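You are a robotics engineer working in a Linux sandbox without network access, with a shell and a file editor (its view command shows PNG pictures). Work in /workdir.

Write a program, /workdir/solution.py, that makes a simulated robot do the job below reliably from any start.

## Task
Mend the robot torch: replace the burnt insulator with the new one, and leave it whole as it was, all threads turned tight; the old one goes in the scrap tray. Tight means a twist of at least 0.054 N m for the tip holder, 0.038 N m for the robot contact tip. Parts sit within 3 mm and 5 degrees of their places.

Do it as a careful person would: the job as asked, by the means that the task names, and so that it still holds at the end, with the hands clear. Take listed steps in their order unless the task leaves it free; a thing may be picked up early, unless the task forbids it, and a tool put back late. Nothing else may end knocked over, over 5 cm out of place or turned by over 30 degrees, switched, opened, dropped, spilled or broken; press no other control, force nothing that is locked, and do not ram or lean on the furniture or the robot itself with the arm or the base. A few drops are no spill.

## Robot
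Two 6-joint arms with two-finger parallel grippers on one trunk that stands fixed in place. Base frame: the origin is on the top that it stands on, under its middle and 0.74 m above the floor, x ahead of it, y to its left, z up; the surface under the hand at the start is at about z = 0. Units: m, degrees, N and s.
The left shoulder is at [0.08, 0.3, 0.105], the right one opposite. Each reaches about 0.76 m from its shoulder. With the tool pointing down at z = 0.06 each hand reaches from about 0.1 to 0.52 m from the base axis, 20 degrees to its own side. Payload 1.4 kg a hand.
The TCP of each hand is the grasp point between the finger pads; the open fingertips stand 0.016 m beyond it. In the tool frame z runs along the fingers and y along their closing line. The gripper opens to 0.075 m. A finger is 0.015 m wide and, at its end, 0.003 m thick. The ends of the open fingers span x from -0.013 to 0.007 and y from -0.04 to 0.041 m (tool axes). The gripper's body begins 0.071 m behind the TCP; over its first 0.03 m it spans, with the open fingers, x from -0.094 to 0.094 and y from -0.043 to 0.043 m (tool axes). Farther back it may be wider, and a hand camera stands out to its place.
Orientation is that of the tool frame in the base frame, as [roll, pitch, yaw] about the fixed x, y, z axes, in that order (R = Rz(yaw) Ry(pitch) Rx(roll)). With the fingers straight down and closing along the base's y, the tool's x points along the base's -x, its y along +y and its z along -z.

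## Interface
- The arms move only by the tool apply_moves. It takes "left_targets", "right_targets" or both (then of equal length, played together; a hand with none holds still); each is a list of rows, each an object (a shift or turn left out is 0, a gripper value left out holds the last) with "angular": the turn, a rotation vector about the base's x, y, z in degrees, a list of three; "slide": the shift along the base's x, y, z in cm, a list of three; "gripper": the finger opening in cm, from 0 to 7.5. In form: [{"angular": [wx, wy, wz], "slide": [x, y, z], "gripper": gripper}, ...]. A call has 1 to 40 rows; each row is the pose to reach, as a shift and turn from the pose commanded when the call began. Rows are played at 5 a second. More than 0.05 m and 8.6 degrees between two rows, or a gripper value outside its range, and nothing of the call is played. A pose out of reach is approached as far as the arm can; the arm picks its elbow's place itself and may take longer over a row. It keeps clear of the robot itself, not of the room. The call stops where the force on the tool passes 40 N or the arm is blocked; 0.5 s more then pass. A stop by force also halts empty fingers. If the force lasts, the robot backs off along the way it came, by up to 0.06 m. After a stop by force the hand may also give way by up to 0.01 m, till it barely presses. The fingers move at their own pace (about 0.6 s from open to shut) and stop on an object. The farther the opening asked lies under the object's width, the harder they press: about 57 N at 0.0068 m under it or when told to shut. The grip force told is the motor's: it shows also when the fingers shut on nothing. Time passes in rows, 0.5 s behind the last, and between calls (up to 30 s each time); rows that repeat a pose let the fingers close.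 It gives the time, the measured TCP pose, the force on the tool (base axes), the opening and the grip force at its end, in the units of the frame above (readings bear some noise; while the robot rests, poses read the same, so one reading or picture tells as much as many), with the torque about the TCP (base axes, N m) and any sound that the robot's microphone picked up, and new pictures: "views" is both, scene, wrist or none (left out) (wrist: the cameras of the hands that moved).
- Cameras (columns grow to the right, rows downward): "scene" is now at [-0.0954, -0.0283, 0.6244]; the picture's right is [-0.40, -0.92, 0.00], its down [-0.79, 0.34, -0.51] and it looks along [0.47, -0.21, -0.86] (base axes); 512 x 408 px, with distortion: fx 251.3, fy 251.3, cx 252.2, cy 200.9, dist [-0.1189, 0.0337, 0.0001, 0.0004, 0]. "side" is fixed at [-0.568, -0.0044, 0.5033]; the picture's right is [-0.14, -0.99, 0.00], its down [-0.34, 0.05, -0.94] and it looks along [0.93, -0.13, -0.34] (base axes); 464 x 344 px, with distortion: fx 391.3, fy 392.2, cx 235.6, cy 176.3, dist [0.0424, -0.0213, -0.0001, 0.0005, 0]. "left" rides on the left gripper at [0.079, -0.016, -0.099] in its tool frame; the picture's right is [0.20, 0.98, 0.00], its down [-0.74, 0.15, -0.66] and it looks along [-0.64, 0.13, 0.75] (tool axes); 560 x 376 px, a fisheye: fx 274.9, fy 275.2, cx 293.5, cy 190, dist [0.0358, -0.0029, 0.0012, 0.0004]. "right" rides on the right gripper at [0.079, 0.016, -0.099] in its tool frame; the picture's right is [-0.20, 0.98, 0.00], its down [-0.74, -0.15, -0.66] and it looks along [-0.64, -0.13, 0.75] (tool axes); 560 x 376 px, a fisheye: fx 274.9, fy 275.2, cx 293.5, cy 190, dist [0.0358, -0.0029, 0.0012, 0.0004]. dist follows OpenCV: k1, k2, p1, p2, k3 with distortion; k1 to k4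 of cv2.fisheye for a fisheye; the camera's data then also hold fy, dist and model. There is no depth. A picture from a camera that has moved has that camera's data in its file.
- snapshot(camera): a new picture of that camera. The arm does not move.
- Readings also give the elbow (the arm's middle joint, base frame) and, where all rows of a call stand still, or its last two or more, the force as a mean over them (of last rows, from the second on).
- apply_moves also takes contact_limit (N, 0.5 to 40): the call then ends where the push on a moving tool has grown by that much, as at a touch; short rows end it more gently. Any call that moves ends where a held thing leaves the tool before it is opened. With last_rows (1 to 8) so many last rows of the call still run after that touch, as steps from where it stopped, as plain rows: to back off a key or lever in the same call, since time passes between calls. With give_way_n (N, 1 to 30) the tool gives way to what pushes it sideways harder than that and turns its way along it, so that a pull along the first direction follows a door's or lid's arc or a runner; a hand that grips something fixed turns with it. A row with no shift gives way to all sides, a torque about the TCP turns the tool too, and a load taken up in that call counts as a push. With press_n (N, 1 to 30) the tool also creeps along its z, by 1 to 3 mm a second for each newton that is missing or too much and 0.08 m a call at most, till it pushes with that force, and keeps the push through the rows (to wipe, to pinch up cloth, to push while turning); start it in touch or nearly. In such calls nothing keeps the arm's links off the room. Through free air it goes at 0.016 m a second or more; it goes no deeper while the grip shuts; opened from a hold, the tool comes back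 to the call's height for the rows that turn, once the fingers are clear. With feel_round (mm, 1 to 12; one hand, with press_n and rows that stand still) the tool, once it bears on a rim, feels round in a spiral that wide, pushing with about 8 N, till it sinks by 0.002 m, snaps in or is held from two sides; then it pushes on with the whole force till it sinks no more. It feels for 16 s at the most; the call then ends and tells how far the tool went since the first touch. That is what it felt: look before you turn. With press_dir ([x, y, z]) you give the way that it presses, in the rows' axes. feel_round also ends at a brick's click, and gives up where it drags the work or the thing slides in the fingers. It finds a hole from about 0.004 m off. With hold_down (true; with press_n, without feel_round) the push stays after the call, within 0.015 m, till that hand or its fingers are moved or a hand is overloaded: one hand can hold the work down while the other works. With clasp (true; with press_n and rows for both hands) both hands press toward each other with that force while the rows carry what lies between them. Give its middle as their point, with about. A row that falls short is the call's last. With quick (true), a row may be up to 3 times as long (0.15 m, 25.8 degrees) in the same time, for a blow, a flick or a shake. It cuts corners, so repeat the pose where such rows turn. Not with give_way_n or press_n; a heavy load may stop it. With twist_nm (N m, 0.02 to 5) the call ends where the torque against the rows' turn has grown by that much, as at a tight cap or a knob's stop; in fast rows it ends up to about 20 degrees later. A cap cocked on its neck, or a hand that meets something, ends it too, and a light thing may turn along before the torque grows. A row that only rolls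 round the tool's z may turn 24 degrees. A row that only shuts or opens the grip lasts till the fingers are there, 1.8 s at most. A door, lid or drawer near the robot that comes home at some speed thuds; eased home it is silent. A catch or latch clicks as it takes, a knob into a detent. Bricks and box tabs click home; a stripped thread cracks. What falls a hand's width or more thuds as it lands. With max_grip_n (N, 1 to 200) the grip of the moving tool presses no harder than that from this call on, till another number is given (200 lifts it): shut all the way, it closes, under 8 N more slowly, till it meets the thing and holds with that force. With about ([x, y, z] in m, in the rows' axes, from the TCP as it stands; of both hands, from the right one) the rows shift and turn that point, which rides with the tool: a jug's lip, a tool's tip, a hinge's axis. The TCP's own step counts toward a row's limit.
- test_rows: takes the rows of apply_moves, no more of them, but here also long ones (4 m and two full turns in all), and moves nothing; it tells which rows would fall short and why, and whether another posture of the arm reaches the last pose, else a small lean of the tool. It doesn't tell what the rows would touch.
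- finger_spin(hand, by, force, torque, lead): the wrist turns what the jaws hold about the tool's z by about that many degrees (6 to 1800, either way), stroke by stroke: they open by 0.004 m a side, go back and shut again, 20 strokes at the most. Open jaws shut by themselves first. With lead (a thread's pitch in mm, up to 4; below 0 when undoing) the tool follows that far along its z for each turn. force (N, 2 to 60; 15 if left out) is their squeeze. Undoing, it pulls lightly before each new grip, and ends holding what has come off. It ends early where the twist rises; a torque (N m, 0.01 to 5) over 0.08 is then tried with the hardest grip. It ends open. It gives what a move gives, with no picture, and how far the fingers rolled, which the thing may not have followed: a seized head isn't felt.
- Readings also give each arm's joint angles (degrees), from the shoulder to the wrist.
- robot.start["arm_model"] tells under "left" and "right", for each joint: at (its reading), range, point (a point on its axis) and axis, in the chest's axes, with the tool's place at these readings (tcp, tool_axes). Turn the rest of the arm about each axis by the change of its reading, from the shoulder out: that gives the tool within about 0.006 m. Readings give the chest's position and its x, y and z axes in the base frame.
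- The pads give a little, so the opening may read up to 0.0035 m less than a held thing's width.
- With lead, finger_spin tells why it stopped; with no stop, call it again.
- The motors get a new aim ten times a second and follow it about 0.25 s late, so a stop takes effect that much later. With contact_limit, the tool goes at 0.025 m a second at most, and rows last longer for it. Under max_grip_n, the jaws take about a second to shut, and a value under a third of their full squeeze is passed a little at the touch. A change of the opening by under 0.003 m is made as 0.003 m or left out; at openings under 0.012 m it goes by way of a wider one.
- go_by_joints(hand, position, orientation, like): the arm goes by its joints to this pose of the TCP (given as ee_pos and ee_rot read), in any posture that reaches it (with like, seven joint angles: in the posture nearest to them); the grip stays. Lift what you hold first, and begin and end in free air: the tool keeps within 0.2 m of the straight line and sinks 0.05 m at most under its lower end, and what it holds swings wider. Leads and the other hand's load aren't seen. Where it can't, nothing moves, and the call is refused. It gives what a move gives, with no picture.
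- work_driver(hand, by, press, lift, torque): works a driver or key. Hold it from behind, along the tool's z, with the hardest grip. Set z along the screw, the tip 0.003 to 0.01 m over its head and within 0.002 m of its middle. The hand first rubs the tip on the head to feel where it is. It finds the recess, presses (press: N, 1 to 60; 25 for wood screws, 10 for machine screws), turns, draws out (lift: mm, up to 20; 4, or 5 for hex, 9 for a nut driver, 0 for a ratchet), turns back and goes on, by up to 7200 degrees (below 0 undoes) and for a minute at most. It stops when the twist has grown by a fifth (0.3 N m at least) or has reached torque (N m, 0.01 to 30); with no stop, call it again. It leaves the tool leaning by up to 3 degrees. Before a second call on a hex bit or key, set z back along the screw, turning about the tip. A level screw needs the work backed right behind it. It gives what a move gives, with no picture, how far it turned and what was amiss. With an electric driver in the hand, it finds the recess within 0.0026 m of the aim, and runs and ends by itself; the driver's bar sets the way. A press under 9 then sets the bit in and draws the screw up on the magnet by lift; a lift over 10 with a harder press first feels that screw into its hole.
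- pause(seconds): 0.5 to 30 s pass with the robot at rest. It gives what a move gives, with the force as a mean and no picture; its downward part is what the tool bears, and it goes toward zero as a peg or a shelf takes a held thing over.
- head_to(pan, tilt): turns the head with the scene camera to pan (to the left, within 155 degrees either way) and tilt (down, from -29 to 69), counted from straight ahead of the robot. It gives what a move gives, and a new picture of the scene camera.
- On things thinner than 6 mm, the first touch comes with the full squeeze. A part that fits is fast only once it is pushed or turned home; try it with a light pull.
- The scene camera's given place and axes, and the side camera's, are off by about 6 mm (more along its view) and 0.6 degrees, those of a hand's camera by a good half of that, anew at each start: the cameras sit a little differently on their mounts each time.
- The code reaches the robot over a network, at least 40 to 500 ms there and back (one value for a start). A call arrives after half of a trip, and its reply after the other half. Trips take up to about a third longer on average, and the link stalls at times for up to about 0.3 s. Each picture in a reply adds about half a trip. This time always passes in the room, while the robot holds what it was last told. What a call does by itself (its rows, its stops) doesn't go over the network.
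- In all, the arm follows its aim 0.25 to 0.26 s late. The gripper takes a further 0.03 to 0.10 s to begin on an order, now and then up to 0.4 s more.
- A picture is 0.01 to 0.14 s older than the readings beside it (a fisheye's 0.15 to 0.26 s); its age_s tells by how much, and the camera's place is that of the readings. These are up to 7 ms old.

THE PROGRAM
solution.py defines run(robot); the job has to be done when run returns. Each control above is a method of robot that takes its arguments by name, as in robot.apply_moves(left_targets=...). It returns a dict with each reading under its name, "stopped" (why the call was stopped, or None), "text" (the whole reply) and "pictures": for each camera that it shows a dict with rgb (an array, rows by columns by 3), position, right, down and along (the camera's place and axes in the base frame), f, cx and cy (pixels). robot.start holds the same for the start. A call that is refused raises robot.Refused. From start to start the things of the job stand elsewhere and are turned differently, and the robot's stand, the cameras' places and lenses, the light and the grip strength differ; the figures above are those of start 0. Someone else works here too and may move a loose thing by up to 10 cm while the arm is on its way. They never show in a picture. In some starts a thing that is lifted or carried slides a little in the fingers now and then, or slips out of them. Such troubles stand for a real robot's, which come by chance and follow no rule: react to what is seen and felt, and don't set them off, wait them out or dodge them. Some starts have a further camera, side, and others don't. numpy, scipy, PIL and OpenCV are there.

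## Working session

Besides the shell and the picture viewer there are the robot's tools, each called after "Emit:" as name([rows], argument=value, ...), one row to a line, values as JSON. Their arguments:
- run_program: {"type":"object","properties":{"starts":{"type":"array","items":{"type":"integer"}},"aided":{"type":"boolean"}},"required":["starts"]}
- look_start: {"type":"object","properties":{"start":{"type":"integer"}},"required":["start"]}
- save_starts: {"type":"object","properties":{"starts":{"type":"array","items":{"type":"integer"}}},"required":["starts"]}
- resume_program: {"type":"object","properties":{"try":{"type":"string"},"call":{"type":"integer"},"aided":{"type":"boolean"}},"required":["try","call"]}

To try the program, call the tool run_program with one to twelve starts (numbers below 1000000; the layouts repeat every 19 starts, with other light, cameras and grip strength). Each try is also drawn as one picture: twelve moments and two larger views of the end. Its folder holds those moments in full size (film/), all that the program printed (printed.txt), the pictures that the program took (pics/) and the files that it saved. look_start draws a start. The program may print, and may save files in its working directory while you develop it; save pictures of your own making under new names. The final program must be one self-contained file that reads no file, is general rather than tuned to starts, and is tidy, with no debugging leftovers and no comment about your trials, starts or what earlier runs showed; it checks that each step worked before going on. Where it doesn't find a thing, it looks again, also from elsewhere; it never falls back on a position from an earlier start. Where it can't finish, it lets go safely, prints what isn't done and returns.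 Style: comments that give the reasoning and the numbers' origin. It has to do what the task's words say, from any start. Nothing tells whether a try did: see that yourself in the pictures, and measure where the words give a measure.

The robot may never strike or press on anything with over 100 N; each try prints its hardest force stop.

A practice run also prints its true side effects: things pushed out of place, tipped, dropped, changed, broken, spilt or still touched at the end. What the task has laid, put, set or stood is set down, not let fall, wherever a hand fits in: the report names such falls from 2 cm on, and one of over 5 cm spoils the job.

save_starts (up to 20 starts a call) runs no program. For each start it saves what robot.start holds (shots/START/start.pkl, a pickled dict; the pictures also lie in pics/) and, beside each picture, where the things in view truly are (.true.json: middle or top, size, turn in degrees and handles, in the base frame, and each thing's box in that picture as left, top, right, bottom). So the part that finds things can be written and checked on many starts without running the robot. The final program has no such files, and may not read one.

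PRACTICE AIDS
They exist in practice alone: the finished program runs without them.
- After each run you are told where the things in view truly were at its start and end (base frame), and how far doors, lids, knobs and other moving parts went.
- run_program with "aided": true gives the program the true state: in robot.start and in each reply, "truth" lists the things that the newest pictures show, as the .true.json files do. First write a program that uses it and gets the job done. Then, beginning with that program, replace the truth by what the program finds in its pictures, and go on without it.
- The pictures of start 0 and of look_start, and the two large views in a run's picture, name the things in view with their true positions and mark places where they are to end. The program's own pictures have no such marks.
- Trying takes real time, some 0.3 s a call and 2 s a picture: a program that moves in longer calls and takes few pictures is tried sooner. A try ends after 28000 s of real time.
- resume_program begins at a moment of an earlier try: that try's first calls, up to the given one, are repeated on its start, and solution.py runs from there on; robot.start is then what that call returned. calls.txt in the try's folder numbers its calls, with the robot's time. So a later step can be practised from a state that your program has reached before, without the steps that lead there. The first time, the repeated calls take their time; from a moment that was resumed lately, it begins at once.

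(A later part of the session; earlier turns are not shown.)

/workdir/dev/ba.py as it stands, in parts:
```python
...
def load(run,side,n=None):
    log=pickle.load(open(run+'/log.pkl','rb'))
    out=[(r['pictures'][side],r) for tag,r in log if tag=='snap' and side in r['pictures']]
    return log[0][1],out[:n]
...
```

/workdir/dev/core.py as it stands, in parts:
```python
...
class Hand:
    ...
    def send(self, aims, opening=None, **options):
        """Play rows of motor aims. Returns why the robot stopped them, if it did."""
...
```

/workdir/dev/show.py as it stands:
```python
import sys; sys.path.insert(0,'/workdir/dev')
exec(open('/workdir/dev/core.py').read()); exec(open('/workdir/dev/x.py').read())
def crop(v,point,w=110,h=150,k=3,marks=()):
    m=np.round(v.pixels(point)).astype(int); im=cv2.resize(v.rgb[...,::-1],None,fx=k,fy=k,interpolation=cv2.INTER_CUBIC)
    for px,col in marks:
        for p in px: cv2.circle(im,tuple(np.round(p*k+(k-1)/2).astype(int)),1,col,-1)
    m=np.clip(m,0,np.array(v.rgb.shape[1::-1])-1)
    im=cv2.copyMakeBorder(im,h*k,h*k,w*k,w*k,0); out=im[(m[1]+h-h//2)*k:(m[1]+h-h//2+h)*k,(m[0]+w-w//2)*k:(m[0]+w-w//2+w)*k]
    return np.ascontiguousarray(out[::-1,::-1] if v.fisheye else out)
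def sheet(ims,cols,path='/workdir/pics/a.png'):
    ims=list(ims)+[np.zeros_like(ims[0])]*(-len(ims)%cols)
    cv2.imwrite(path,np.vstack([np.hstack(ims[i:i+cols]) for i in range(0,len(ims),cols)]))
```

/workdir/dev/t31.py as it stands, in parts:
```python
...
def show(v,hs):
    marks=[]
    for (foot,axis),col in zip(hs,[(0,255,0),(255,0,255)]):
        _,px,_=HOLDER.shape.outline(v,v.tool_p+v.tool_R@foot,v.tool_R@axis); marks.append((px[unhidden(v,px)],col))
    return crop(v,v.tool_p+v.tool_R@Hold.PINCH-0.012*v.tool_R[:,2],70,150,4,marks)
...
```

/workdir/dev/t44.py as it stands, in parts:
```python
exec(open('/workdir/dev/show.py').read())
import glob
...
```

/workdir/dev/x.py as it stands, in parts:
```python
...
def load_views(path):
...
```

Emit:
run_program(starts=[7,9,15,3,6,1,13,17,0,4,8,12], aided=true)

```text
start 7: the program ran to its end; ended at 680 s after 308 calls; force stops 0; side effects: none; picture: runs/027_start7/film.png
truly, at the start (base frame, m): new insulator middle [0.111, -0.095, 0.006], turned 81.0 degrees; robot contact tip middle [0.299, -0.182, 0.123], turned -45.0 degrees; long gas nozzle middle [0.299, -0.182, 0.095], turned -45.0 degrees; scrap top [0.417, -0.367, 0.004], turned -76.0 degrees; scrap tray middle [0.417, -0.367, 0.013], turned -76.0 degrees; magnifying glass middle [0.204, 0.43, 0.009], turned -20.0 degrees; parts block middle [0.293, -0.062, 0.009], turned -15.0 degrees; leaflet middle [0.475, 0.037, 0.133], turned -45.0 degrees
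truly, at the end (base frame, m): new insulator middle [0.299, -0.182, 0.076], turned 39.0 degrees; robot contact tip middle [0.299, -0.182, 0.123], turned 55.0 degrees; long gas nozzle middle [0.299, -0.182, 0.095], turned -47.0 degrees; burnt insulator middle [0.419, -0.368, 0.01], turned -53.0 degrees; scrap top [0.417, -0.367, 0.004], turned -76.0 degrees; magnifying glass middle [0.204, 0.43, 0.009], turned -20.0 degrees; parts block middle [0.293, -0.062, 0.009], turned -15.0 degrees; scrap tray middle [0.417, -0.367, 0.013], turned -76.0 degrees; leaflet middle [0.475, 0.037, 0.133], turned -45.0 degrees
Trying again: the tip holder has slid in the fingers.
Trying again: the tip holder left the fingers.
The torch is mended.

start 9: the program ran to its end; ended at 906 s after 517 calls; force stops 0; side effects: none; picture: runs/027_start9/film.png
truly, at the start (base frame, m): new insulator middle [0.237, -0.32, 0.006], turned 92.0 degrees; robot contact tip middle [0.299, -0.182, 0.123], turned -45.0 degrees; long gas nozzle middle [0.299, -0.182, 0.095], turned -45.0 degrees; scrap top [0.445, -0.44, 0.004], turned -18.0 degrees; magnifying glass middle [0.204, 0.43, 0.009], turned -20.0 degrees; scrap tray middle [0.445, -0.44, 0.013], turned -18.0 degrees; parts block middle [0.258, -0.068, 0.009], turned -53.0 degrees; leaflet middle [0.495, 0.045, 0.133], turned -50.0 degrees
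truly, at the end (base frame, m): new insulator middle [0.237, -0.32, 0.006], turned 92.0 degrees; gas diffuser middle [0.163, -0.165, 0.009], turned 35.0 degrees; tip holder middle [0.208, 0.06, 0.008], turned 67.0 degrees; robot contact tip middle [0.181, 0.072, 0.007], turned 67.0 degrees; long gas nozzle middle [0.409, -0.103, 0.047], turned -88.0 degrees; burnt insulator middle [0.299, -0.182, 0.076], turned -45.0 degrees; scrap top [0.445, -0.44, 0.004], turned -18.0 degrees; magnifying glass middle [0.204, 0.43, 0.009], turned -20.0 degrees; leaflet middle [0.495, 0.045, 0.133], turned -50.0 degrees; scrap tray middle [0.445, -0.44, 0.013], turned -18.0 degrees; parts block middle [0.258, -0.068, 0.009], turned -53.0 degrees
Trying again: the tip holder left the fingers.
Trying again: the tip holder is not standing.
Trying again: the tip holder did not go in.
Trying again: there is no clear way for the hand.
Trying again: the tip holder did not go in.
Trying again: there is no clear way for the hand.
Trying again: the tip holder is not standing.
Trying again: the fingers did not close on the tip holder.
Trying again: the tip holder is not standing.
Stopped: the tip holder was not found. Not done: unscrew the tip holder; put the burnt insulator in the tray; fit the new insulator; screw in the tip holder; tighten the contact tip; fit the diffuser; push on the nozzle.

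start 15: the program ran to its end; ended at 855 s after 359 calls; force stops 0; side effects: none; picture: runs/027_start15/film.png
truly, at the start (base frame, m): new insulator middle [0.186, -0.187, 0.006], turned -27.0 degrees; robot contact tip middle [0.299, -0.182, 0.123], turned -45.0 degrees; long gas nozzle middle [0.299, -0.182, 0.095], turned -45.0 degrees; scrap top [0.371, -0.414, 0.004], turned -50.0 degrees; scrap tray middle [0.371, -0.414, 0.013], turned -50.0 degrees; magnifying glass middle [0.204, 0.43, 0.009], turned -20.0 degrees; leaflet middle [0.514, 0.048, 0.133], turned -36.0 degrees; parts block middle [0.177, -0.032, 0.009], turned -81.0 degrees
truly, at the end (base frame, m): new insulator middle [0.299, -0.182, 0.076], turned -104.0 degrees; robot contact tip middle [0.299, -0.182, 0.123], turned 118.0 degrees; long gas nozzle middle [0.299, -0.182, 0.095], turned -46.0 degrees; burnt insulator middle [0.371, -0.411, 0.01], turned -66.0 degrees; scrap top [0.371, -0.415, 0.004], turned -50.0 degrees; magnifying glass middle [0.204, 0.43, 0.009], turned -20.0 degrees; parts block middle [0.177, -0.032, 0.009], turned -81.0 degrees; scrap tray middle [0.371, -0.415, 0.013], turned -50.0 degrees; leaflet middle [0.514, 0.048, 0.133], turned -36.0 degrees
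Trying again: the tip holder left the fingers.
Trying again: the tip holder is not standing.
Trying again: the tip holder left the fingers.
The torch is mended.

start 3: the program ran to its end; ended at 714 s after 314 calls; force stops 0; side effects: none; picture: runs/027_start3/film.png
truly, at the start (base frame, m): new insulator middle [0.404, 0.118, 0.006], turned 137.0 degrees; robot contact tip middle [0.384, 0.267, 0.123], turned -135.0 degrees; long gas nozzle middle [0.384, 0.267, 0.095], turned -135.0 degrees; scrap top [0.286, -0.013, 0.004], turned -157.0 degrees; scrap tray middle [0.286, -0.013, 0.013], turned -157.0 degrees; parts block middle [0.503, 0.417, 0.009], turned -152.0 degrees; leaflet middle [0.637, 0.081, 0.133], turned -140.0 degrees
truly, at the end (base frame, m): new insulator middle [0.383, 0.266, 0.076], turned 113.0 degrees; robot contact tip middle [0.384, 0.267, 0.123], turned -31.0 degrees; long gas nozzle middle [0.384, 0.266, 0.095], turned -136.0 degrees; burnt insulator middle [0.286, -0.018, 0.01], turned 116.0 degrees; scrap top [0.286, -0.013, 0.004], turned -157.0 degrees; scrap tray middle [0.286, -0.013, 0.013], turned -157.0 degrees; parts block middle [0.503, 0.417, 0.009], turned -152.0 degrees; leaflet middle [0.637, 0.081, 0.133], turned -140.0 degrees
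Trying again: the tip holder left the fingers.
Trying again: the tip holder left the fingers.
The torch is mended.

start 6: the program ran to its end; ended at 780 s after 324 calls; force stops 0; side effects: none; picture: runs/027_start6/film.png
truly, at the start (base frame, m): new insulator middle [0.409, 0.187, 0.006], turned -14.0 degrees; robot contact tip middle [0.384, 0.267, 0.123], turned -135.0 degrees; long gas nozzle middle [0.384, 0.267, 0.095], turned -135.0 degrees; scrap top [0.206, 0.085, 0.004], turned -147.0 degrees; scrap tray middle [0.206, 0.085, 0.013], turned -147.0 degrees; parts block middle [0.524, 0.314, 0.009], turned -153.0 degrees; leaflet middle [0.676, 0.115, 0.133], turned -123.0 degrees
truly, at the end (base frame, m): new insulator middle [0.384, 0.266, 0.076], turned -15.0 degrees; robot contact tip middle [0.384, 0.267, 0.123], turned -6.0 degrees; long gas nozzle middle [0.384, 0.266, 0.095], turned -137.0 degrees; burnt insulator middle [0.206, 0.083, 0.01], turned 172.0 degrees; scrap top [0.206, 0.085, 0.004], turned -147.0 degrees; parts block middle [0.524, 0.314, 0.009], turned -153.0 degrees; scrap tray middle [0.206, 0.085, 0.013], turned -147.0 degrees; leaflet middle [0.676, 0.115, 0.133], turned -123.0 degrees
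Trying again: the tip holder left the fingers.
Trying again: the tip holder left the fingers.
The torch is mended.

start 1: the program ran to its end; ended at 706 s after 312 calls; force stops 0; side effects: none; picture: runs/027_start1/film.png
truly, at the start (base frame, m): new insulator middle [0.298, 0.248, 0.006], turned 111.0 degrees; long gas nozzle middle [0.384, 0.267, 0.095], turned -135.0 degrees; scrap top [0.215, 0.157, 0.004], turned -137.0 degrees; scrap tray middle [0.215, 0.157, 0.013], turned -137.0 degrees; leaflet middle [0.654, 0.124, 0.133], turned -155.0 degrees
truly, at the end (base frame, m): new insulator middle [0.384, 0.266, 0.076], turned 9.0 degrees; robot contact tip middle [0.384, 0.267, 0.123], turned 41.0 degrees; long gas nozzle middle [0.384, 0.266, 0.095], turned -137.0 degrees; burnt insulator middle [0.217, 0.156, 0.01], turned -157.0 degrees; scrap top [0.215, 0.157, 0.004], turned -137.0 degrees; scrap tray middle [0.215, 0.157, 0.013], turned -137.0 degrees; parts block middle [0.585, 0.391, 0.009], turned -101.0 degrees; leaflet middle [0.654, 0.124, 0.133], turned -155.0 degrees
Trying again: the tip holder left the fingers.
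Trying again: the tip holder left the fingers.
The torch is mended.

start 13: the program ran to its end; ended at 785 s after 353 calls; force stops 0; side effects: none; picture: runs/027_start13/film.png
truly, at the start (base frame, m): new insulator middle [0.057, -0.077, 0.006], turned 28.0 degrees; robot contact tip middle [0.228, -0.111, 0.123], turned -45.0 degrees; long gas nozzle middle [0.228, -0.111, 0.095], turned -45.0 degrees; scrap top [0.352, -0.304, 0.004], turned -77.0 degrees; scrap tray middle [0.352, -0.304, 0.013], turned -77.0 degrees; magnifying glass middle [0.133, 0.501, 0.009], turned -20.0 degrees; leaflet middle [0.477, 0.03, 0.133], turned -64.0 degrees; parts block middle [0.165, 0.014, 0.009], turned -24.0 degrees
truly, at the end (base frame, m): new insulator middle [0.228, -0.111, 0.076], turned 61.0 degrees; robot contact tip middle [0.228, -0.111, 0.123], turned 134.0 degrees; long gas nozzle middle [0.228, -0.111, 0.095], turned -45.0 degrees; burnt insulator middle [0.355, -0.301, 0.01], turned -80.0 degrees; scrap top [0.352, -0.304, 0.004], turned -77.0 degrees; parts block middle [0.165, 0.014, 0.009], turned -24.0 degrees; magnifying glass middle [0.133, 0.501, 0.009], turned -20.0 degrees; leaflet middle [0.477, 0.03, 0.133], turned -64.0 degrees; scrap tray middle [0.352, -0.304, 0.013], turned -77.0 degrees
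Trying again: the tip holder left the fingers.
Trying again: the tip holder left the fingers.
The torch is mended.

start 17: the program ran to its end; ended at 1085 s after 450 calls; force stops 0; side effects: none; picture: runs/027_start17/film.png
truly, at the start (base frame, m): new insulator middle [0.321, -0.26, 0.006], turned 57.0 degrees; robot contact tip middle [0.334, -0.217, 0.123], turned -45.0 degrees; long gas nozzle middle [0.334, -0.217, 0.095], turned -45.0 degrees; scrap top [0.536, -0.404, 0.004], turned -67.0 degrees; magnifying glass middle [0.239, 0.395, 0.009], turned -20.0 degrees; scrap tray middle [0.536, -0.404, 0.013], turned -67.0 degrees; parts block middle [0.293, -0.079, 0.009], turned -15.0 degrees; leaflet middle [0.574, -0.08, 0.133], turned -50.0 degrees
truly, at the end (base frame, m): new insulator middle [0.335, -0.217, 0.076], turned 47.0 degrees; robot contact tip middle [0.334, -0.217, 0.123], turned 17.0 degrees; long gas nozzle middle [0.335, -0.217, 0.095], turned -47.0 degrees; burnt insulator middle [0.537, -0.397, 0.01], turned -42.0 degrees; scrap top [0.536, -0.404, 0.004], turned -67.0 degrees; magnifying glass middle [0.239, 0.395, 0.009], turned -20.0 degrees; parts block middle [0.293, -0.079, 0.009], turned -15.0 degrees; leaflet middle [0.574, -0.08, 0.133], turned -50.0 degrees; scrap tray middle [0.536, -0.404, 0.013], turned -67.0 degrees
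Trying again: the tip holder left the fingers.
Trying again: the tip holder left the fingers.
Trying again: the tip holder is not standing.
Trying again: the tip holder left the fingers.
Trying again: the tip holder is not standing.
Trying again: the tip holder needs a better hold.
Trying again: the nozzle has slid in the fingers.
Trying again: the nozzle needs a better hold.
The torch is mended.

start 0: the program ran to its end; ended at 768 s after 376 calls; force stops 0; side effects: none; picture: runs/027_start0/film.png
truly, at the start (base frame, m): new insulator middle [0.179, -0.199, 0.006], turned -111.0 degrees; robot contact tip middle [0.299, -0.182, 0.123], turned -45.0 degrees; long gas nozzle middle [0.299, -0.182, 0.095], turned -45.0 degrees; scrap top [0.372, -0.351, 0.004], turned -22.0 degrees; scrap tray middle [0.372, -0.351, 0.013], turned -22.0 degrees; magnifying glass middle [0.204, 0.43, 0.009], turned -20.0 degrees; parts block middle [0.179, 0.026, 0.009], turned -72.0 degrees; leaflet middle [0.558, -0.009, 0.133], turned -56.0 degrees
truly, at the end (base frame, m): new insulator middle [0.299, -0.182, 0.076], turned 171.0 degrees; robot contact tip middle [0.299, -0.182, 0.123], turned 103.0 degrees; long gas nozzle middle [0.298, -0.182, 0.095], turned -46.0 degrees; burnt insulator middle [0.37, -0.35, 0.01], turned -51.0 degrees; scrap top [0.372, -0.351, 0.004], turned -22.0 degrees; magnifying glass middle [0.204, 0.43, 0.009], turned -20.0 degrees; scrap tray middle [0.372, -0.351, 0.013], turned -22.0 degrees; parts block middle [0.179, 0.026, 0.009], turned -72.0 degrees; leaflet middle [0.558, -0.009, 0.133], turned -56.0 degrees
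Trying again: the tip holder left the fingers.
Trying again: the tip holder is not standing.
Trying again: the tip holder left the fingers.
The torch is mended.

start 4: the program ran to its end; ended at 742 s after 317 calls; force stops 0; side effects: none; picture: runs/027_start4/film.png
truly, at the start (base frame, m): new insulator middle [0.164, -0.002, 0.006], turned -40.0 degrees; robot contact tip middle [0.299, -0.182, 0.123], turned -45.0 degrees; long gas nozzle middle [0.299, -0.182, 0.095], turned -45.0 degrees; scrap top [0.383, -0.119, 0.004], turned -124.0 degrees; scrap tray middle [0.383, -0.119, 0.013], turned -124.0 degrees; parts block middle [0.257, 0.037, 0.009], turned -40.0 degrees; magnifying glass middle [0.204, 0.43, 0.009], turned -20.0 degrees; leaflet middle [0.617, -0.059, 0.133], turned -49.0 degrees
truly, at the end (base frame, m): new insulator middle [0.299, -0.182, 0.076], turned -84.0 degrees; robot contact tip middle [0.299, -0.182, 0.123], turned -43.0 degrees; long gas nozzle middle [0.299, -0.182, 0.095], turned -46.0 degrees; burnt insulator middle [0.387, -0.118, 0.01], turned -27.0 degrees; scrap top [0.383, -0.119, 0.004], turned -124.0 degrees; scrap tray middle [0.383, -0.119, 0.013], turned -124.0 degrees; parts block middle [0.257, 0.037, 0.009], turned -40.0 degrees; magnifying glass middle [0.204, 0.43, 0.009], turned -20.0 degrees; leaflet middle [0.617, -0.059, 0.133], turned -49.0 degrees
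Trying again: the tip holder left the fingers.
Trying again: the tip holder left the fingers.
The torch is mended.

start 8: the program ran to its end; ended at 1121 s after 461 calls; force stops 0; side effects: none; picture: runs/027_start8/film.png
truly, at the start (base frame, m): new insulator middle [0.28, 0.241, 0.006], turned -105.0 degrees; robot contact tip middle [0.313, 0.196, 0.123], turned -135.0 degrees; long gas nozzle middle [0.313, 0.196, 0.095], turned -135.0 degrees; scrap top [0.147, 0.137, 0.004], turned -112.0 degrees; parts block middle [0.484, 0.141, 0.009], turned -134.0 degrees; scrap tray middle [0.147, 0.137, 0.013], turned -112.0 degrees; leaflet middle [0.528, -0.051, 0.133], turned -137.0 degrees
truly, at the end (base frame, m): new insulator middle [0.313, 0.196, 0.076], turned -52.0 degrees; robot contact tip middle [0.313, 0.196, 0.123], turned 97.0 degrees; long gas nozzle middle [0.314, 0.196, 0.095], turned -132.0 degrees; burnt insulator middle [0.15, 0.147, 0.01], turned 94.0 degrees; scrap top [0.147, 0.137, 0.004], turned -112.0 degrees; parts block middle [0.484, 0.141, 0.009], turned -134.0 degrees; scrap tray middle [0.147, 0.137, 0.013], turned -112.0 degrees; leaflet middle [0.528, -0.051, 0.133], turned -137.0 degrees
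Trying again: the tip holder left the fingers.
Trying again: the tip holder is not standing.
Trying again: the tip holder has slid in the fingers.
Trying again: the tip holder needs a better hold.
The torch is mended.

start 12: the program ran to its end; ended at 897 s after 332 calls; force stops 0; side effects: none; picture: runs/027_start12/film.png
truly, at the start (base frame, m): new insulator middle [0.334, 0.405, 0.006], turned -100.0 degrees; robot contact tip middle [0.384, 0.267, 0.123], turned -135.0 degrees; long gas nozzle middle [0.384, 0.267, 0.095], turned -135.0 degrees; scrap top [0.128, 0.102, 0.004], turned -168.0 degrees; scrap tray middle [0.128, 0.102, 0.013], turned -168.0 degrees; parts block middle [0.552, 0.334, 0.009], turned -152.0 degrees; leaflet middle [0.677, 0.117, 0.133], turned -125.0 degrees
truly, at the end (base frame, m): new insulator middle [0.384, 0.267, 0.076], turned -128.0 degrees; gas diffuser middle [0.433, 0.136, 0.009], turned -156.0 degrees; tip holder middle [0.396, 0.215, 0.009], turned 94.0 degrees; robot contact tip middle [0.367, 0.214, 0.012], turned 94.0 degrees; long gas nozzle middle [0.249, 0.281, 0.047], turned -90.0 degrees; burnt insulator middle [0.13, 0.103, 0.01], turned 140.0 degrees; scrap top [0.128, 0.102, 0.004], turned -168.0 degrees; scrap tray middle [0.128, 0.102, 0.013], turned -168.0 degrees; leaflet middle [0.677, 0.117, 0.133], turned -125.0 degrees
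Trying again: the tip holder left the fingers.
Trying again: the tip holder has been moved.
Trying again: the tip holder has been moved.
Trying again: the tip holder left the fingers.
Trying again: the fingers did not close on the tip holder.
Trying again: the fingers did not close on the tip holder.
Trying again: the tip holder left the fingers.
Trying again: the tip holder has been moved.
Stopped: the tip holder was not found. Not done: screw in the tip holder; tighten the contact tip; fit the diffuser; push on the nozzle.
```

```bash
cd /workdir && sed -n '/^3 unscrew/,$p' runs/027_start9/log.txt | cut -c1-330 | head -70
```

```text
3 unscrew the tip holder (call 58, real 214s)
  [101|231s] grip tip holder w=11.5 lean -5.1 tilt 0 yaw -0 at [ 303.25 -177.44   77.  ]
  [104|235s] hold tip holder d=[-0.28 -0.17  1.56] a=[-0.3   0.32] s=0.76 *[0.299, -0.182, 0.107] y136.0 t0
  TEST DROP tip holder from [ 188.73 -154.84  103.22]
    ![106] t=238.4 ['heard: thud']
>>> Trying again: the tip holder left the fingers.
  [111|254s] inspect tip holder at [ 187.91 -155.86   53.  ] -> foot [ 189.07 -158.4     9.21] axis [-0.31 -0.95 -0.06] share 0.53 *[0.181, -0.184, 0.008] y163.0 t94
  [117|284s] inspect tip holder at [ 165.66 -205.13   29.55] -> foot [ 190.8  -159.77    9.21] axis [-0.34 -0.94 -0.06] share 0.56 *[0.181, -0.184, 0.008] y163.0 t94
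  [122|311s] inspect tip holder at [ 167.51 -200.2    29.55] -> foot [ 191.66 -160.37    9.21] axis [-0.35 -0.93 -0.06] share 0.63 *[0.181, -0.184, 0.008] y163.0 t94
  [126|340s] inspect diffuser at [ 168.01 -159.77    9.  ] -> foot [ 166.39 -161.2     0.  ] axis [-0. -0.  1.] share 0.77 *[0.163, -0.166, 0.009] y38.0 t0
  [136|359s] grip tip holder w=11.0 lean -24.6 tilt 90 yaw 30 at [ 190.69 -162.      8.67]
  [138|361s] hold tip holder d=[-0.24 -0.07 -2.24] a=[0.14 3.06] s=0.61 | wide d=[-0.13 -0.02 -2.56] a=[0.05 4.1 ] s=0.63 *[0.183, -0.179, 0.026] y162.0 t95
  [140|366s] hold tip holder d=[-0.1  -0.07 -2.45] a=[0.15 2.97] s=0.63 | wide d=[-0.68 -0.13 -1.64] a=[0.16 2.36] s=0.69 *[0.105, -0.045, 0.042] y122.0 t90
  [142|369s] hold tip holder d=[-0.26 -0.1  -2.26] a=[0.15 2.51] s=0.63 | wide d=[-0.33 -0.08 -2.32] a=[0.08 3.67] s=0.61 *[0.106, -0.048, 0.013] y122.0 t90
  [145|373s] let go at [124.3  -34.25  10.  ] r=0.27
>>> Trying again: the tip holder is not standing.
  [151|388s] inspect tip holder at [ 79.43 -62.46  10.15] -> foot [122.58 -27.6    3.1 ] axis [-0.82 -0.57  0.06] share 0.60 *[0.106, -0.048, 0.008] y124.0 t94
  [159|422s] inspect diffuser at [ 166.39 -161.2     9.  ] -> foot [ 165.91 -160.11    0.  ] axis [-0. -0.  1.] share 0.81 *[0.163, -0.165, 0.009] y35.0 t0
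  [166|438s] grip tip holder w=10.6 lean -53.3 tilt 4 yaw -53 at [125.45 -29.05   3.34]
  [168|441s] hold tip holder d=[ 0.41 -0.06 -1.42] a=[ 0.14 -1.57] s=0.59 | wide d=[-1.49 -0.3  -0.46] a=[-0.08 -6.92] s=0.74 *[0.105, -0.049, 0.026] y127.0 t94
    ![169] t=448.0 ['right hand out of reach, approached as far as the arm can: row 32 (row 32: joint 4 at its end (1 is at the shoulder); short by 0.013 m and 5.0 degrees)']
  [170|449s] hold tip holder d=[ 0.33 -0.05 -1.5 ] a=[ 0.14 -1.48] s=0.70 | wide d=[ 0.6   0.05 -3.52] a=[ 0.17 -5.19] s=0.72 *[0.145, -0.133, 0.205] y-142.0 t56
    ![171] t=454.3 ["right hand out of reach, approached as far as the arm can: row 23 (row 23: the arm would meet the robot's body; short by 0.008 m and 2.0 degrees)"]
    ![172] t=455.1 ["right hand out of reach, approached as far as the arm can: row 1 (row 1: the arm would meet the robot's body; short by 0.018 m and 5.0 degrees)"]
    ![173] t=455.9 ["right hand out of reach, approached as far as the arm can: row 1 (row 1: the arm would meet the robot's body; short by 0.018 m and 5.0 degrees)"]
    ![174] t=456.7 ["right hand out of reach, approached as far as the arm can: row 1 (row 1: the arm would meet the robot's body; short by 0.018 m and 5.0 degrees)"]
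    ![175] t=457.5 ["right hand out of reach, approached as far as the arm can: row 1 (row 1: the arm would meet the robot's body; short by 0.017 m and 5.0 degrees)"]
    ![176] t=458.3 ["right hand out of reach, approached as far as the arm can: row 1 (row 1: the arm would meet the robot's body; short by 0.018 m and 5.0 degrees)"]
    ![177] t=459.1 ["right hand out of reach, approached as far as the arm can: row 1 (row 1: the arm would meet the robot's body; short by 0.017 m and 5.0 degrees)"]
    ![178] t=459.9 ["right hand out of reach, approached as far as the arm can: row 1 (row 1: the arm would meet the robot's body; short by 0.005 m and 1.0 degrees)"]
    ![179] t=460.8 ["right hand out of reach, approached as far as the arm can: row 1 (row 1: the arm would meet the robot's body; short by 0.008 m and 2.0 degrees)"]
  [180|462s] hold tip holder d=[ 0.28  0.02 -1.4 ] a=[ 0.08 -1.88] s=0.65 | wide d=[-0.76 -0.1  -1.89] a=[ 0.1  -7.55] s=0.68 *[0.156, -0.149, 0.083] y-152.0 t24
    ![181] t=462.5 ["right hand out of reach, approached as far as the arm can: row 1 (row 1: the arm would meet the robot's body; short by 0.017 m and 5.0 degrees)"]
    ![182] t=463.3 ["right hand out of reach, approached as far as the arm can: row 1 (row 1: the arm would meet the robot's body; short by 0.018 m and 5.0 degrees)"]
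    ![183] t=464.1 ["right hand out of reach, approached as far as the arm can: row 1 (row 1: the arm would meet the robot's body; short by 0.017 m and 5.0 degrees)"]
    ![184] t=464.9 ["right hand out of reach, approached as far as the arm can: row 1 (row 1: the arm would meet the robot's body; short by 0.018 m and 5.0 degrees)"]
    ![185] t=465.8 ["right hand out of reach, approached as far as the arm can: row 1 (row 1: the arm would meet the robot's body; short by 0.017 m and 5.0 degrees)"]
    ![186] t=466.6 ["right hand out of reach, approached as far as the arm can: row 1 (row 1: the arm would meet the robot's body; short by 0.017 m and 5.0 degrees)"]
    ![187] t=467.4 ["right hand out of reach, approached as far as the arm can: row 1 (row 1: the arm would meet the robot's body; short by 0.006 m and 1.0 degrees)"]
    ![188] t=468.2 ["right hand out of reach, approached as far as the arm can: row 1 (row 1: the arm would meet the robot's body; short by 0.009 m and 2.0 degrees)"]
    ![189] t=469.0 ["right hand out of reach, approached as far as the arm can: row 1 (row 1: the arm would meet the robot's body; short by 0.019 m and 5.0 degrees)"]
    ![190] t=469.8 ["right hand out of reach, approached as far as the arm can: row 1 (row 1: the arm would meet the robot's body; short by 0.017 m and 5.0 degrees)"]
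    ![191] t=470.7 ["right hand out of reach, approached as far as the arm can: row 1 (row 1: the arm would meet the robot's body; short by 0.017 m and 5.0 degrees)"]
    ![192] t=471.5 ["right hand out of reach, approached as far as the arm can: row 1 (row 1: the arm would meet the robot's body; short by 0.017 m and 5.0 degrees)"]
    ![193] t=472.3 ["right hand out of reach, approached as far as the arm can: row 1 (row 1: the arm would meet the robot's body; short by 0.017 m and 5.0 degrees)"]
    ![194] t=473.1 ["right hand out of reach, approached as far as the arm can: row 1 (row 1: the arm would meet the robot's body; short by 0.017 m and 5.0 degrees)"]
    ![195] t=473.9 ["right hand out of reach, approached as far as the arm can: row 1 (row 1: the arm would meet the robot's body; short by 0.005 m and 1.0 degrees)"]
    ![196] t=474.8 ["right hand out of reach, approached as far as the arm can: row 1 (row 1: the arm would meet the robot's body; short by 0.008 m and 2.0 degrees)"]
    ![197] t=475.6 ["right hand out of reach, approached as far as the arm can: row 1 (row 1: the arm would meet the robot's body; short by 0.017 m and 5.0 degrees)"]
    ![198] t=476.4 ["right hand out of reach, approached as far as the arm can: row 1 (row 1: the arm would meet the robot's body; short by 0.018 m and 5.0 degrees)"]
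    ![199] t=477.2 ["right hand out of reach, approached as far as the arm can: row 1 (row 1: the arm would meet the robot's body; short by 0.017 m and 5.0 degrees)"]
    ![200] t=478.0 ["right hand out of reach, approached as far as the arm can: row 1 (row 1: the arm would meet the robot's body; short by 0.017 m and 5.0 degrees)"]
    ![201] t=478.9 ["right hand out of reach, approached as far as the arm can: row 1 (row 1: the arm would meet the robot's body; short by 0.017 m and 5.0 degrees)"]
    ![202] t=479.7 ["right hand out of reach, approached as far as the arm can: row 1 (row 1: the arm would meet the robot's body; short by 0.017 m and 5.0 degrees)"]
    ![203] t=480.6 ["right hand out of reach, approached as far as the arm can: row 1 (row 1: the arm would meet the robot's body; short by 0.005 m and 1.0 degrees)"]
    ![204] t=481.4 ["right hand out of reach, approached as far as the arm can: row 1 (row 1: the arm would meet the robot's body; short by 0.009 m and 2.0 degrees)"]
  [205|482s] hold tip holder d=[ 0.32 -0.02 -1.47] a=[ 0.06 -1.78] s=0.71 | wide d=[ 0.83  0.07 -3.6 ] a=[ 0.28 -4.84] s=0.72 *[0.156, -0.15, 0.082] y-152.0 t24
    ![206] t=483.4 ["right hand out of reach, approached as far as the arm can: row 1 (row 1: the arm would meet the robot's body; short by 0.017 m and 5.0 degrees)"]
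    ![207] t=484.2 ["right hand out of reach, approached as far as the arm can: row 1 (row 1: the arm would meet the robot's body; short by 0.018 m and 5.0 degrees)"]
    ![208] t=485.0 ["right hand out of reach, approached as far as the arm can: row 1 (row 1: the arm would meet the robot's body; short by 0.017 m and 5.0 degrees)"]
    ![209] t=485.8 ["right hand out of reach, approached as far as the arm can: row 1 (row 1: the arm would meet the robot's body; short by 0.017 m and 5.0 degrees)"]
    ![210] t=486.6 ["right hand out of reach, approached as far as the arm can: row 1 (row 1: the arm would meet the robot's body; short by 0.018 m and 5.0 degrees)"]
    ![211] t=487.4 ["right hand out of reach, approached as far as the arm can: row 1 (row 1: the arm would meet the robot's body; short by 0.017 m and 5.0 degrees)"]
    ![212] t=488.2 ["right hand out of reach, approached as far as the arm can: row 1 (row 1: the arm would meet the robot's body; short by 0.005 m and 1.0 degrees)"]
    ![213] t=489.1 ["right hand out of reach, approached as far as the arm can: row 1 (row 1: the arm would meet the robot's body; short by 0.008 m and 2.0 degrees)"]
    ![214] t=489.9 ["right hand out of reach, approached as far as the arm can: row 1 (row 1: the arm would meet the robot's body; short by 0.017 m and 5.0 degrees)"]
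    ![215] t=490.7 ["right hand out of reach, approached as far as the arm can: row 1 (row 1: the arm would meet the robot's body; short by 0.017 m and 5.0 degrees)"]
    ![216] t=491.5 ["right hand out of reach, approached as far as the arm can: row 1 (row 1: the arm would meet the robot's body; short by 0.017 m and 5.0 degrees)"]
    ![217] t=492.3 ["right hand out of reach, approached as far as the arm can: row 1 (row 1: the arm would meet the robot's body; short by 0.017 m and 5.0 degrees)"]
    ![218] t=493.1 ["right hand out of reach, approached as far as the arm can: row 1 (row 1: the arm would meet the robot's body; short by 0.017 m and 5.0 degrees)"]
```

```bash
cd /workdir && sed -n '/^6 screw/,$p' runs/027_start12/log.txt | cut -c1-230 | head -70; grep -h -B3 "pecks" runs/027_*/log.txt | grep -A3 "lean 5\|lean 6\|lean -[45]" | grep pecks | cut -c1-200
```

```text
6 screw in the tip holder (call 188, real 691s)
  [192|451s] inspect tip holder at [419.56 142.08  61.85] -> foot [420.71 140.17   8.85] axis [-0.  0.  1.] share 0.82 *[0.432, 0.135, 0.029] y84.0 t0
  [197|461s] grip tip holder w=11.2 lean -5.1 tilt 0 yaw -0 at [420.48 142.57   8.65]
  [199|464s] hold tip holder d=[-0.57  0.16 -0.86] a=[ 0.04 -0.82] s=0.79 *[0.435, 0.136, 0.055] y83.0 t1
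  TEST DROP tip holder from [409.5  213.14 104.77]
    ![201] t=468.5 ['heard: thud']
>>> Trying again: the tip holder left the fingers.
  [206|479s] inspect tip holder at [409.71 213.09  53.  ] -> foot [411.78 217.42   6.75] axis [-1.    0.04  0.08] share 0.65 *[0.402, 0.212, 0.009] y91.0 t85
  [210|499s] inspect diffuser at [420.56 141.7    8.85] -> foot [422.22 141.2    0.  ] axis [-0.  0.  1.] share 0.92 *[0.433, 0.136, 0.009] y-156.0 t0
>>> Trying again: the fingers did not close on the tip holder.
  [219|519s] inspect tip holder at [356.72 219.69  11.71] -> foot [416.68 218.71   2.99] axis [-1.    0.02  0.06] share 0.56 *[0.402, 0.212, 0.009] y91.0 t85
  [224|541s] inspect tip holder at [353.45 212.42  29.55] -> foot [413.78 218.89   5.1 ] axis [-0.99  0.    0.11] share 0.60 *[0.402, 0.212, 0.009] y91.0 t85
  [230|566s] inspect diffuser at [422.22 141.2    9.  ] -> foot [422.43 141.76   0.  ] axis [-0.  0.  1.] share 0.89 *[0.433, 0.136, 0.009] y-156.0 t0
>>> Trying again: the fingers did not close on the tip holder.
  [241|588s] inspect tip holder at [356.35 219.85  11.13] -> foot [413.65 217.88   8.08] axis [-1.    0.02  0.06] share 0.61 *[0.402, 0.213, 0.009] y91.0 t85
  [245|607s] inspect diffuser at [422.43 141.76   9.  ] -> foot [422.34 141.04   0.  ] axis [-0. -0.  1.] share 0.86 *[0.433, 0.136, 0.009] y-156.0 t0
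  [254|624s] grip tip holder w=11.6 lean -15.5 tilt 90 yaw 15 at [409.66 218.89   7.53]
    ![255] t=626.2 ['stopped in row 5 (left hand): the held thing left the tool; the commanded pose is now the measured one']
>>> Trying again: the tip holder left the fingers.
  [260|637s] inspect tip holder at [406.7 219.   53. ] -> foot [416.12 220.66   9.21] axis [-1.    0.   -0.06] share 0.46 *[0.396, 0.215, 0.009] y94.0 t85
  [266|661s] inspect tip holder at [349.1  219.77  29.55] -> foot [408.26 220.84   6.86] axis [-1.   -0.03  0.07] share 0.41 *[0.396, 0.215, 0.009] y94.0 t85
  [271|682s] inspect tip holder at [349.68 213.57  29.55] -> foot [407.94 221.72   8.1 ] axis [-1.   -0.02  0.1 ] share 0.48 *[0.396, 0.215, 0.009] y94.0 t85
  [281|717s] inspect tip holder at [406.7 219.   53. ] -> foot [408.   221.64   3.21] axis [-1.   -0.03  0.06] share 0.59 *[0.396, 0.215, 0.009] y94.0 t85
  [301|791s] inspect diffuser at [422.34 141.04   9.  ] -> foot [421.91 140.95   0.  ] axis [-0.  0.  1.] share 0.89 *[0.433, 0.136, 0.009] y-156.0 t0
>>> Trying again: the tip holder has been moved.
  [307|806s] inspect tip holder at [355.1  220.3    6.16] -> foot [408.51 221.37   7.16] axis [-1.   -0.03  0.08] share 0.51 *[0.396, 0.215, 0.009] y94.0 t85
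  [312|828s] inspect tip holder at [350.69 213.68  29.55] -> foot [413.43 220.72  14.34] axis [-1.   -0.   -0.06] share 0.47 *[0.396, 0.215, 0.009] y94.0 t85
Traceback (most recent call last):
  File "solution.py", line 2052, in h
  File "solution.py", line 2044, in g
  File "solution.py", line 1890, in shift
  File "solution.py", line 1390, in locate
  File "solution.py", line 1378, in search
<run_path>.Trouble: the tip holder was not found

>>> Stopped: the tip holder was not found. Not done: screw in the tip holder; tighten the contact tip; fit the diffuser; push on the nozzle.
end real 1297s cpu 118s mem 253MB
```

```bash
cd /workdir && cat > dev/v1.py <<'EOF'
exec(open('/workdir/dev/show.py').read())
vs=load_views('runs/027_start12/all.views'); ims=[]
for v in vs:
    if v.n in (204,206,212,213,217,219,232,233,234,247,248,249,250,251,258,260,303):
        im=crop(v,np.array([0.385,0.217,0.008]),130,110,3); cv2.putText(im,str(v.n),(5,20),0,0.7,(0,255,255),2); ims.append(im)
sheet(ims[:12],4)
import pickle
for e in pickle.load(open('runs/027_start12/send.pkl','rb')):
    if 211<=e['n']<=216 or 231<=e['n']<=238 or 248<=e['n']<=256: print(e['n'],e['p']*1000,'w %.1f'%(e['w']*1000),e['opening'],e['stop'],e['F'])
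EOF
python3 dev/v1.py
```

```text
211 [386.09 216.61  35.97] w 25.8 0.0262 None [ 0.7 -0.4 -0.1]
212 [386.14 216.6   35.88] w 25.8 None None [-0.4  0.4  0. ]
213 [384.26 218.25  20.16] w 25.8 None None [ 0.6  0.8 -0.5]
214 [384.21 218.08  20.17] w 17.7 0.0 None [ 0.3 -0.6  0.9]
215 [384.13 218.05  20.07] w 32.0 0.0317 None [-0.2  0.2  0. ]
216 [353.07 224.61 111.4 ] w 32.0 None None [0.5 0.2 0.6]
231 [388.86 217.99  35.89] w 25.8 0.0262 None [-4.7  0.6  0.1]
232 [388.84 217.97  35.98] w 25.8 None None [-1.8  0.3 -0.9]
233 [383.2  219.18  18.5 ] w 25.8 None None [-2.2  0.6  0. ]
234 [387.64 218.19  20.75] w 25.8 None None [-0.1  1.   0.5]
235 [384.16 219.25  18.97] w 25.8 None None [-1.5  0.3  0.7]
236 [384.28 218.98  19.08] w 17.7 0.0 None [ 2.4 -0.3  0.8]
237 [383.69 219.21  18.48] w 32.0 0.0317 None [ 2.4 -1.5 -0.2]
238 [350.52 225.56 108.04] w 32.0 None None [ 2.5 -0.2  0.5]
248 [364.86 218.88  24.55] w 25.8 None None [ 3.9 -0.5  3. ]
249 [364.93 218.88  24.46] w 25.8 None None [ 4.7 -1.1  4.2]
250 [364.87 218.99  24.47] w 25.8 None None [ 3.7 -1.   3. ]
251 [364.88 218.87  24.39] w 25.8 None None [ 1.9 -0.7  2.8]
252 [364.87 218.9   24.35] w 25.8 None None [ 3.3 -0.7  4. ]
253 [364.6  219.17  24.36] w 25.8 None None [1.6 0.3 3.4]
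254 [364.49 220.03  23.96] w 11.6 0.0 None [ 2.  -0.1  4.5]
255 [361.72 219.97  38.48] w 0.0 None stopped in row 5 (left hand): the held thing left the tool; the commanded pose is now the measured one [ 0.1  0.7 -0.1]
256 [361.73 220.06  38.48] w 0.0 None None [ 0.3  1.  -0.8]
```

View /workdir/pics/a.png

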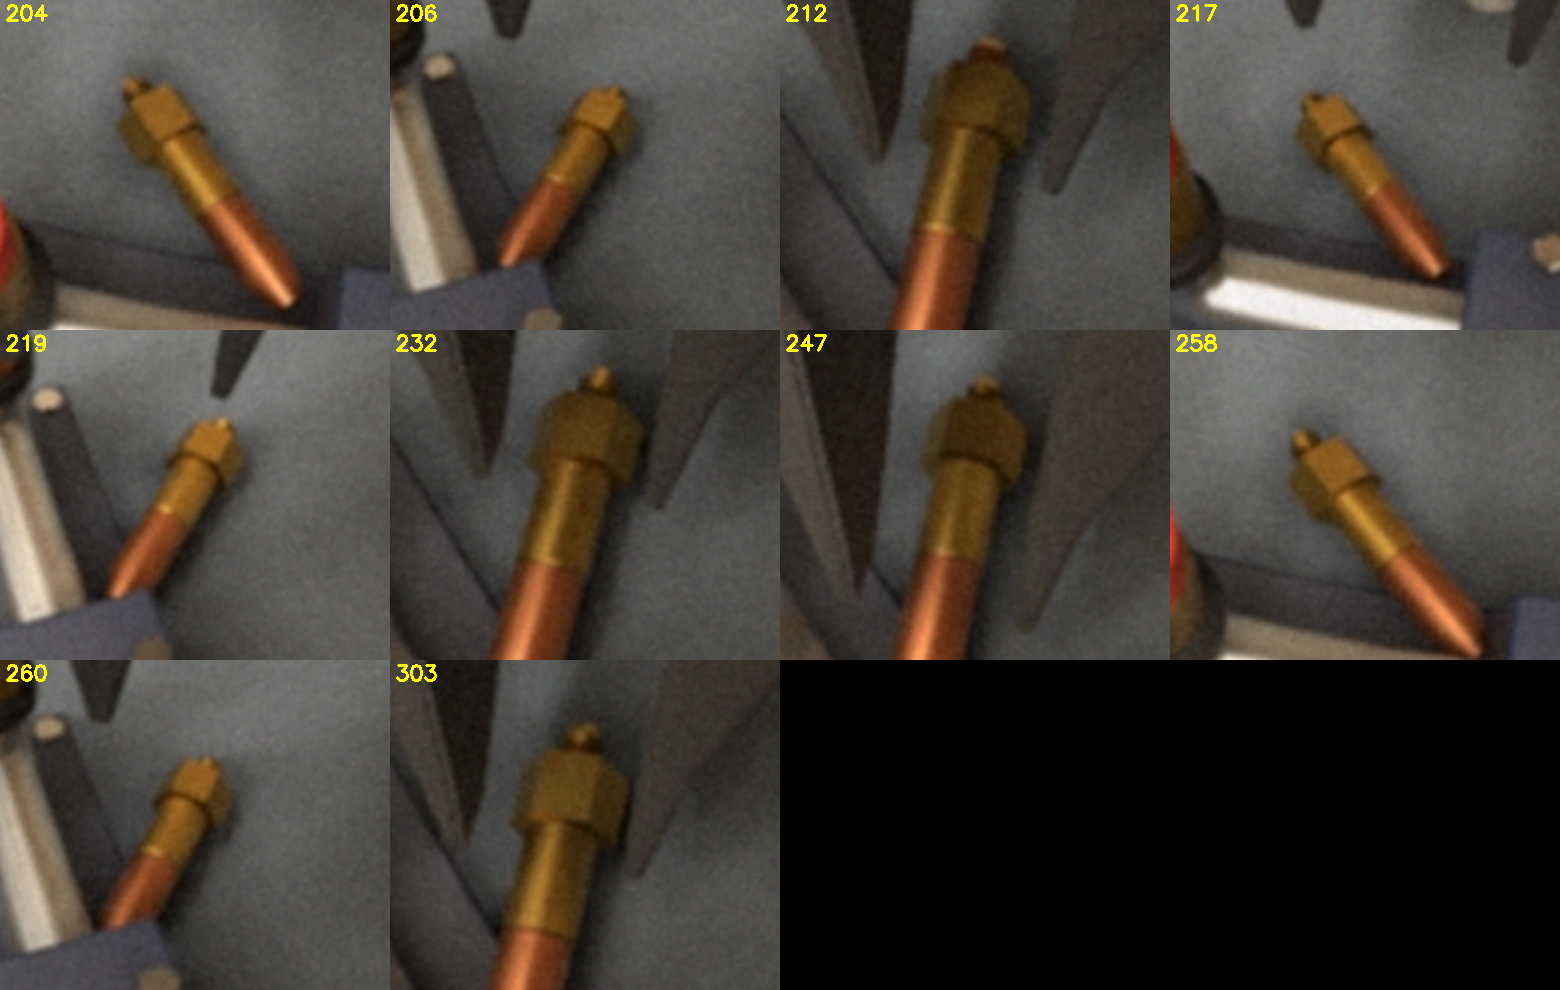

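```bash
cd /workdir && sed -n '/^3 unscrew/,$p' runs/027_start9/log.txt | grep -v "out of reach" | cut -c1-200 | sed -n '20,70p'; grep -h -A6 "grip tip holder.*lean [-]*[45]" runs/027_*/log.txt | grep -E "pecks" | cut -c1-160
```

```text
  [168|441s] hold tip holder d=[ 0.41 -0.06 -1.42] a=[ 0.14 -1.57] s=0.59 | wide d=[-1.49 -0.3  -0.46] a=[-0.08 -6.92] s=0.74 *[0.105, -0.049, 0.026] y127.0 t94
  [170|449s] hold tip holder d=[ 0.33 -0.05 -1.5 ] a=[ 0.14 -1.48] s=0.70 | wide d=[ 0.6   0.05 -3.52] a=[ 0.17 -5.19] s=0.72 *[0.145, -0.133, 0.205] y-142.0 t56
  [180|462s] hold tip holder d=[ 0.28  0.02 -1.4 ] a=[ 0.08 -1.88] s=0.65 | wide d=[-0.76 -0.1  -1.89] a=[ 0.1  -7.55] s=0.68 *[0.156, -0.149, 0.083] y-152.0 t24
  [205|482s] hold tip holder d=[ 0.32 -0.02 -1.47] a=[ 0.06 -1.78] s=0.71 | wide d=[ 0.83  0.07 -3.6 ] a=[ 0.28 -4.84] s=0.72 *[0.156, -0.15, 0.082] y-152.0 t24
  [230|503s] hold tip holder d=[ 0.32 -0.02 -1.56] a=[ 0.05 -2.06] s=0.69 | wide d=[ 0.7   0.04 -3.59] a=[ 0.22 -5.34] s=0.74 *[0.156, -0.15, 0.081] y-152.0 t24
  [255|523s] hold tip holder d=[ 0.25  0.01 -1.45] a=[ 0.   -2.09] s=0.69 | wide d=[ 0.93  0.04 -3.89] a=[ 0.28 -5.17] s=0.67 *[0.156, -0.15, 0.081] y-153.0 t23
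  [280|544s] hold tip holder d=[ 0.34  0.01 -1.58] a=[ 0.09 -1.94] s=0.73 *[0.156, -0.149, 0.081] y-153.0 t23
  [303|562s] pecks 16: (14.4 -10.5 49.9) (14.3 -10.4 49.8) (14.0 -10.2 49.6) (14.0 -10.1 49.5) (13.7 -10.1 49.4) (13.7 -10.0 48.6) (13.7 -10.0 48.6) (13.8 -10.1 48.6) (13.7 -10.2 48.5) (13.7 -10.3 48.
>>> Trying again: the tip holder did not go in.
>>> Trying again: there is no clear way for the hand.
  [305|564s] hold tip holder d=[ 0.33 -0.   -1.57] a=[ 0.1 -1.9] s=0.58 | wide d=[ 0.68  0.07 -3.6 ] a=[ 0.25 -5.32] s=0.76 *[0.157, -0.149, 0.081] y-153.0 t23
  [315|573s] hold tip holder d=[ 0.27  0.04 -1.51] a=[ 0.07 -2.  ] s=0.70 | wide d=[ 0.49  0.08 -1.85] a=[ 0.09 -1.94] s=0.70 *[0.157, -0.149, 0.081] y-153.0 t23
  [340|593s] hold tip holder d=[ 0.37 -0.01 -1.59] a=[ 0.07 -2.04] s=0.64 | wide d=[-0.33 -0.06 -2.53] a=[ 0.13 -7.4 ] s=0.79 *[0.157, -0.149, 0.081] y-153.0 t23
  [365|614s] hold tip holder d=[ 0.26  0.03 -1.44] a=[ 0.07 -1.9 ] s=0.69 | wide d=[ 0.85  0.08 -3.7 ] a=[ 0.31 -4.94] s=0.70 *[0.157, -0.149, 0.081] y-153.0 t23
  [390|635s] hold tip holder d=[ 0.31 -0.02 -1.45] a=[ 0.1  -1.79] s=0.76 *[0.157, -0.149, 0.081] y-153.0 t23
  [415|655s] hold tip holder d=[ 0.25  0.04 -1.41] a=[ 0.12 -1.73] s=0.66 | wide d=[ 0.91  0.1  -3.9 ] a=[ 0.35 -5.01] s=0.74 *[0.157, -0.149, 0.081] y-153.0 t23
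  [438|674s] pecks 16: (13.8 -10.8 48.6) (13.8 -10.8 48.6) (13.8 -10.9 48.6) (13.8 -10.9 48.6) (13.8 -11.0 48.4) (13.8 -11.1 48.5) (13.8 -11.1 48.5) (13.8 -11.1 48.5) (13.8 -11.1 48.5) (13.8 -11.2 48.
>>> Trying again: the tip holder did not go in.
>>> Trying again: there is no clear way for the hand.
  [440|680s] hold tip holder d=[ 0.29 -0.05 -1.33] a=[ 0.08 -1.56] s=0.64 | wide d=[ 1.58  0.15 -2.94] a=[ 0.29 -0.16] s=0.68 *[0.183, -0.087, 0.052] y-153.0 t11
  [442|682s] hold tip holder d=[ 0.2  -0.03 -1.02] a=[ 0.06 -1.43] s=0.67 | wide d=[ 1.    0.11 -2.23] a=[ 0.12 -1.13] s=0.70 *[0.183, -0.086, 0.048] y-153.0 t11
  [444|684s] let go at [188.92 -84.19   0.  ] r=0.24
>>> Trying again: the tip holder is not standing.
  [450|698s] inspect tip holder at [188.92 -84.19  53.  ] -> foot [187.54 -82.27   9.21] axis [ 0.83 -0.56 -0.06] share 0.62 *[0.201, -0.099, 0.008] y-123.0 t94
  [454|727s] inspect diffuser at [ 165.91 -160.11    9.  ] -> foot [ 166.13 -160.42    0.  ] axis [-0. -0.  1.] share 0.82 *[0.163, -0.165, 0.009] y35.0 t0
>>> Trying again: the fingers did not close on the tip holder.
  [466|750s] inspect tip holder at [ 232.03 -113.35    5.69] -> foot [188.8  -82.03   9.21] axis [ 0.82 -0.57 -0.06] share 0.63 *[0.201, -0.099, 0.008] y-122.0 t94
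  [471|779s] inspect diffuser at [ 166.13 -160.42    9.  ] -> foot [ 166.35 -160.23    0.  ] axis [-0. -0.  1.] share 0.85 *[0.163, -0.165, 0.009] y35.0 t0
  [477|789s] grip tip holder w=11.3 lean -8.7 tilt 90 yaw 96 at [188.06 -82.25   9.72]
  [479|792s] hold tip holder d=[-0.24  0.18 -0.99] a=[-0.08  1.05] s=0.49 | wide d=[-2.18 -0.24  2.11] a=[  0.07 -13.05] s=0.53 *[0.201, -0.099, 0.029] y-123.0 t93
  [481|799s] hold tip holder d=[-0.18 -0.15 -1.22] a=[0.02 1.89] s=0.65 | wide d=[3.16 0.9  0.69] a=[-0.36 38.68] s=0.63 *[0.207, 0.061, 0.046] y65.0 t88
  [483|802s] hold tip holder d=[-0.11 -0.24 -1.23] a=[0.03 1.96] s=0.58 | wide d=[-0.91  0.86  2.2 ] a=[-0.22 27.84] s=0.59 *[0.208, 0.059, 0.016] y65.0 t89
  [486|808s] let go at [229.39  56.34  10.  ] r=0.39
>>> Trying again: the tip holder is not standing.
  [492|819s] inspect tip holder at [181.35  78.71  10.86] -> foot [230.31  56.13   9.21] axis [-0.9   0.44 -0.06] share 0.47 *[0.208, 0.06, 0.008] y67.0 t94
  [497|839s] inspect tip holder at [177.93  77.06  29.55] -> foot [230.24  58.24   9.21] axis [-0.92  0.4  -0.06] share 0.52 *[0.208, 0.06, 0.008] y67.0 t94
Traceback (most recent call last):
  File "solution.py", line 2052, in h
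  File "solution.py", line 2044, in g
  File "solution.py", line 1890, in shift
  File "solution.py", line 1390, in locate
  File "solution.py", line 1378, in search
<run_path>.Trouble: the tip holder was not found

>>> Stopped: the tip holder was not found. Not done: unscrew the tip holder; put the burnt insulator in the tray; fit the new insulator; screw in the tip holder; tighten the contact tip; fit the diffu
end real 1413s cpu 102s mem 270MB
  [162|339s] pecks 1: (-0.1 0.2 -0.0) dz=2.2
  [266|514s] pecks 1: (-1.0 1.2 0.6) dz=-0.1
  [142|349s] pecks 1: (-2.3 1.4 -2.7) dz=-0.5
  [125|286s] pecks 1: (1.7 0.0 1.5) dz=-0.6
  [246|514s] pecks 1: (-0.9 -0.9 0.6) dz=0.0
  [164|402s] pecks 1: (-1.2 -1.0 0.3) dz=-1.1
  [243|577s] pecks 1: (-1.7 -0.0 1.3) dz=0.5
  [312|727s] pecks 1: (0.0 0.4 0.1) dz=2.7
  [332|768s] pecks 1: (1.0 -0.4 0.2) dz=-0.5
  [128|303s] pecks 1: (0.5 0.8 -0.4) dz=0.7
  [206|457s] pecks 1: (-2.1 -0.1 1.3) dz=0.6
  [198|416s] pecks 1: (-0.1 0.5 1.4) dz=0.7
  [250|533s] pecks 2: (0.7 0.3 5.5) (-1.7 0.1 0.6) dz=-0.1
```

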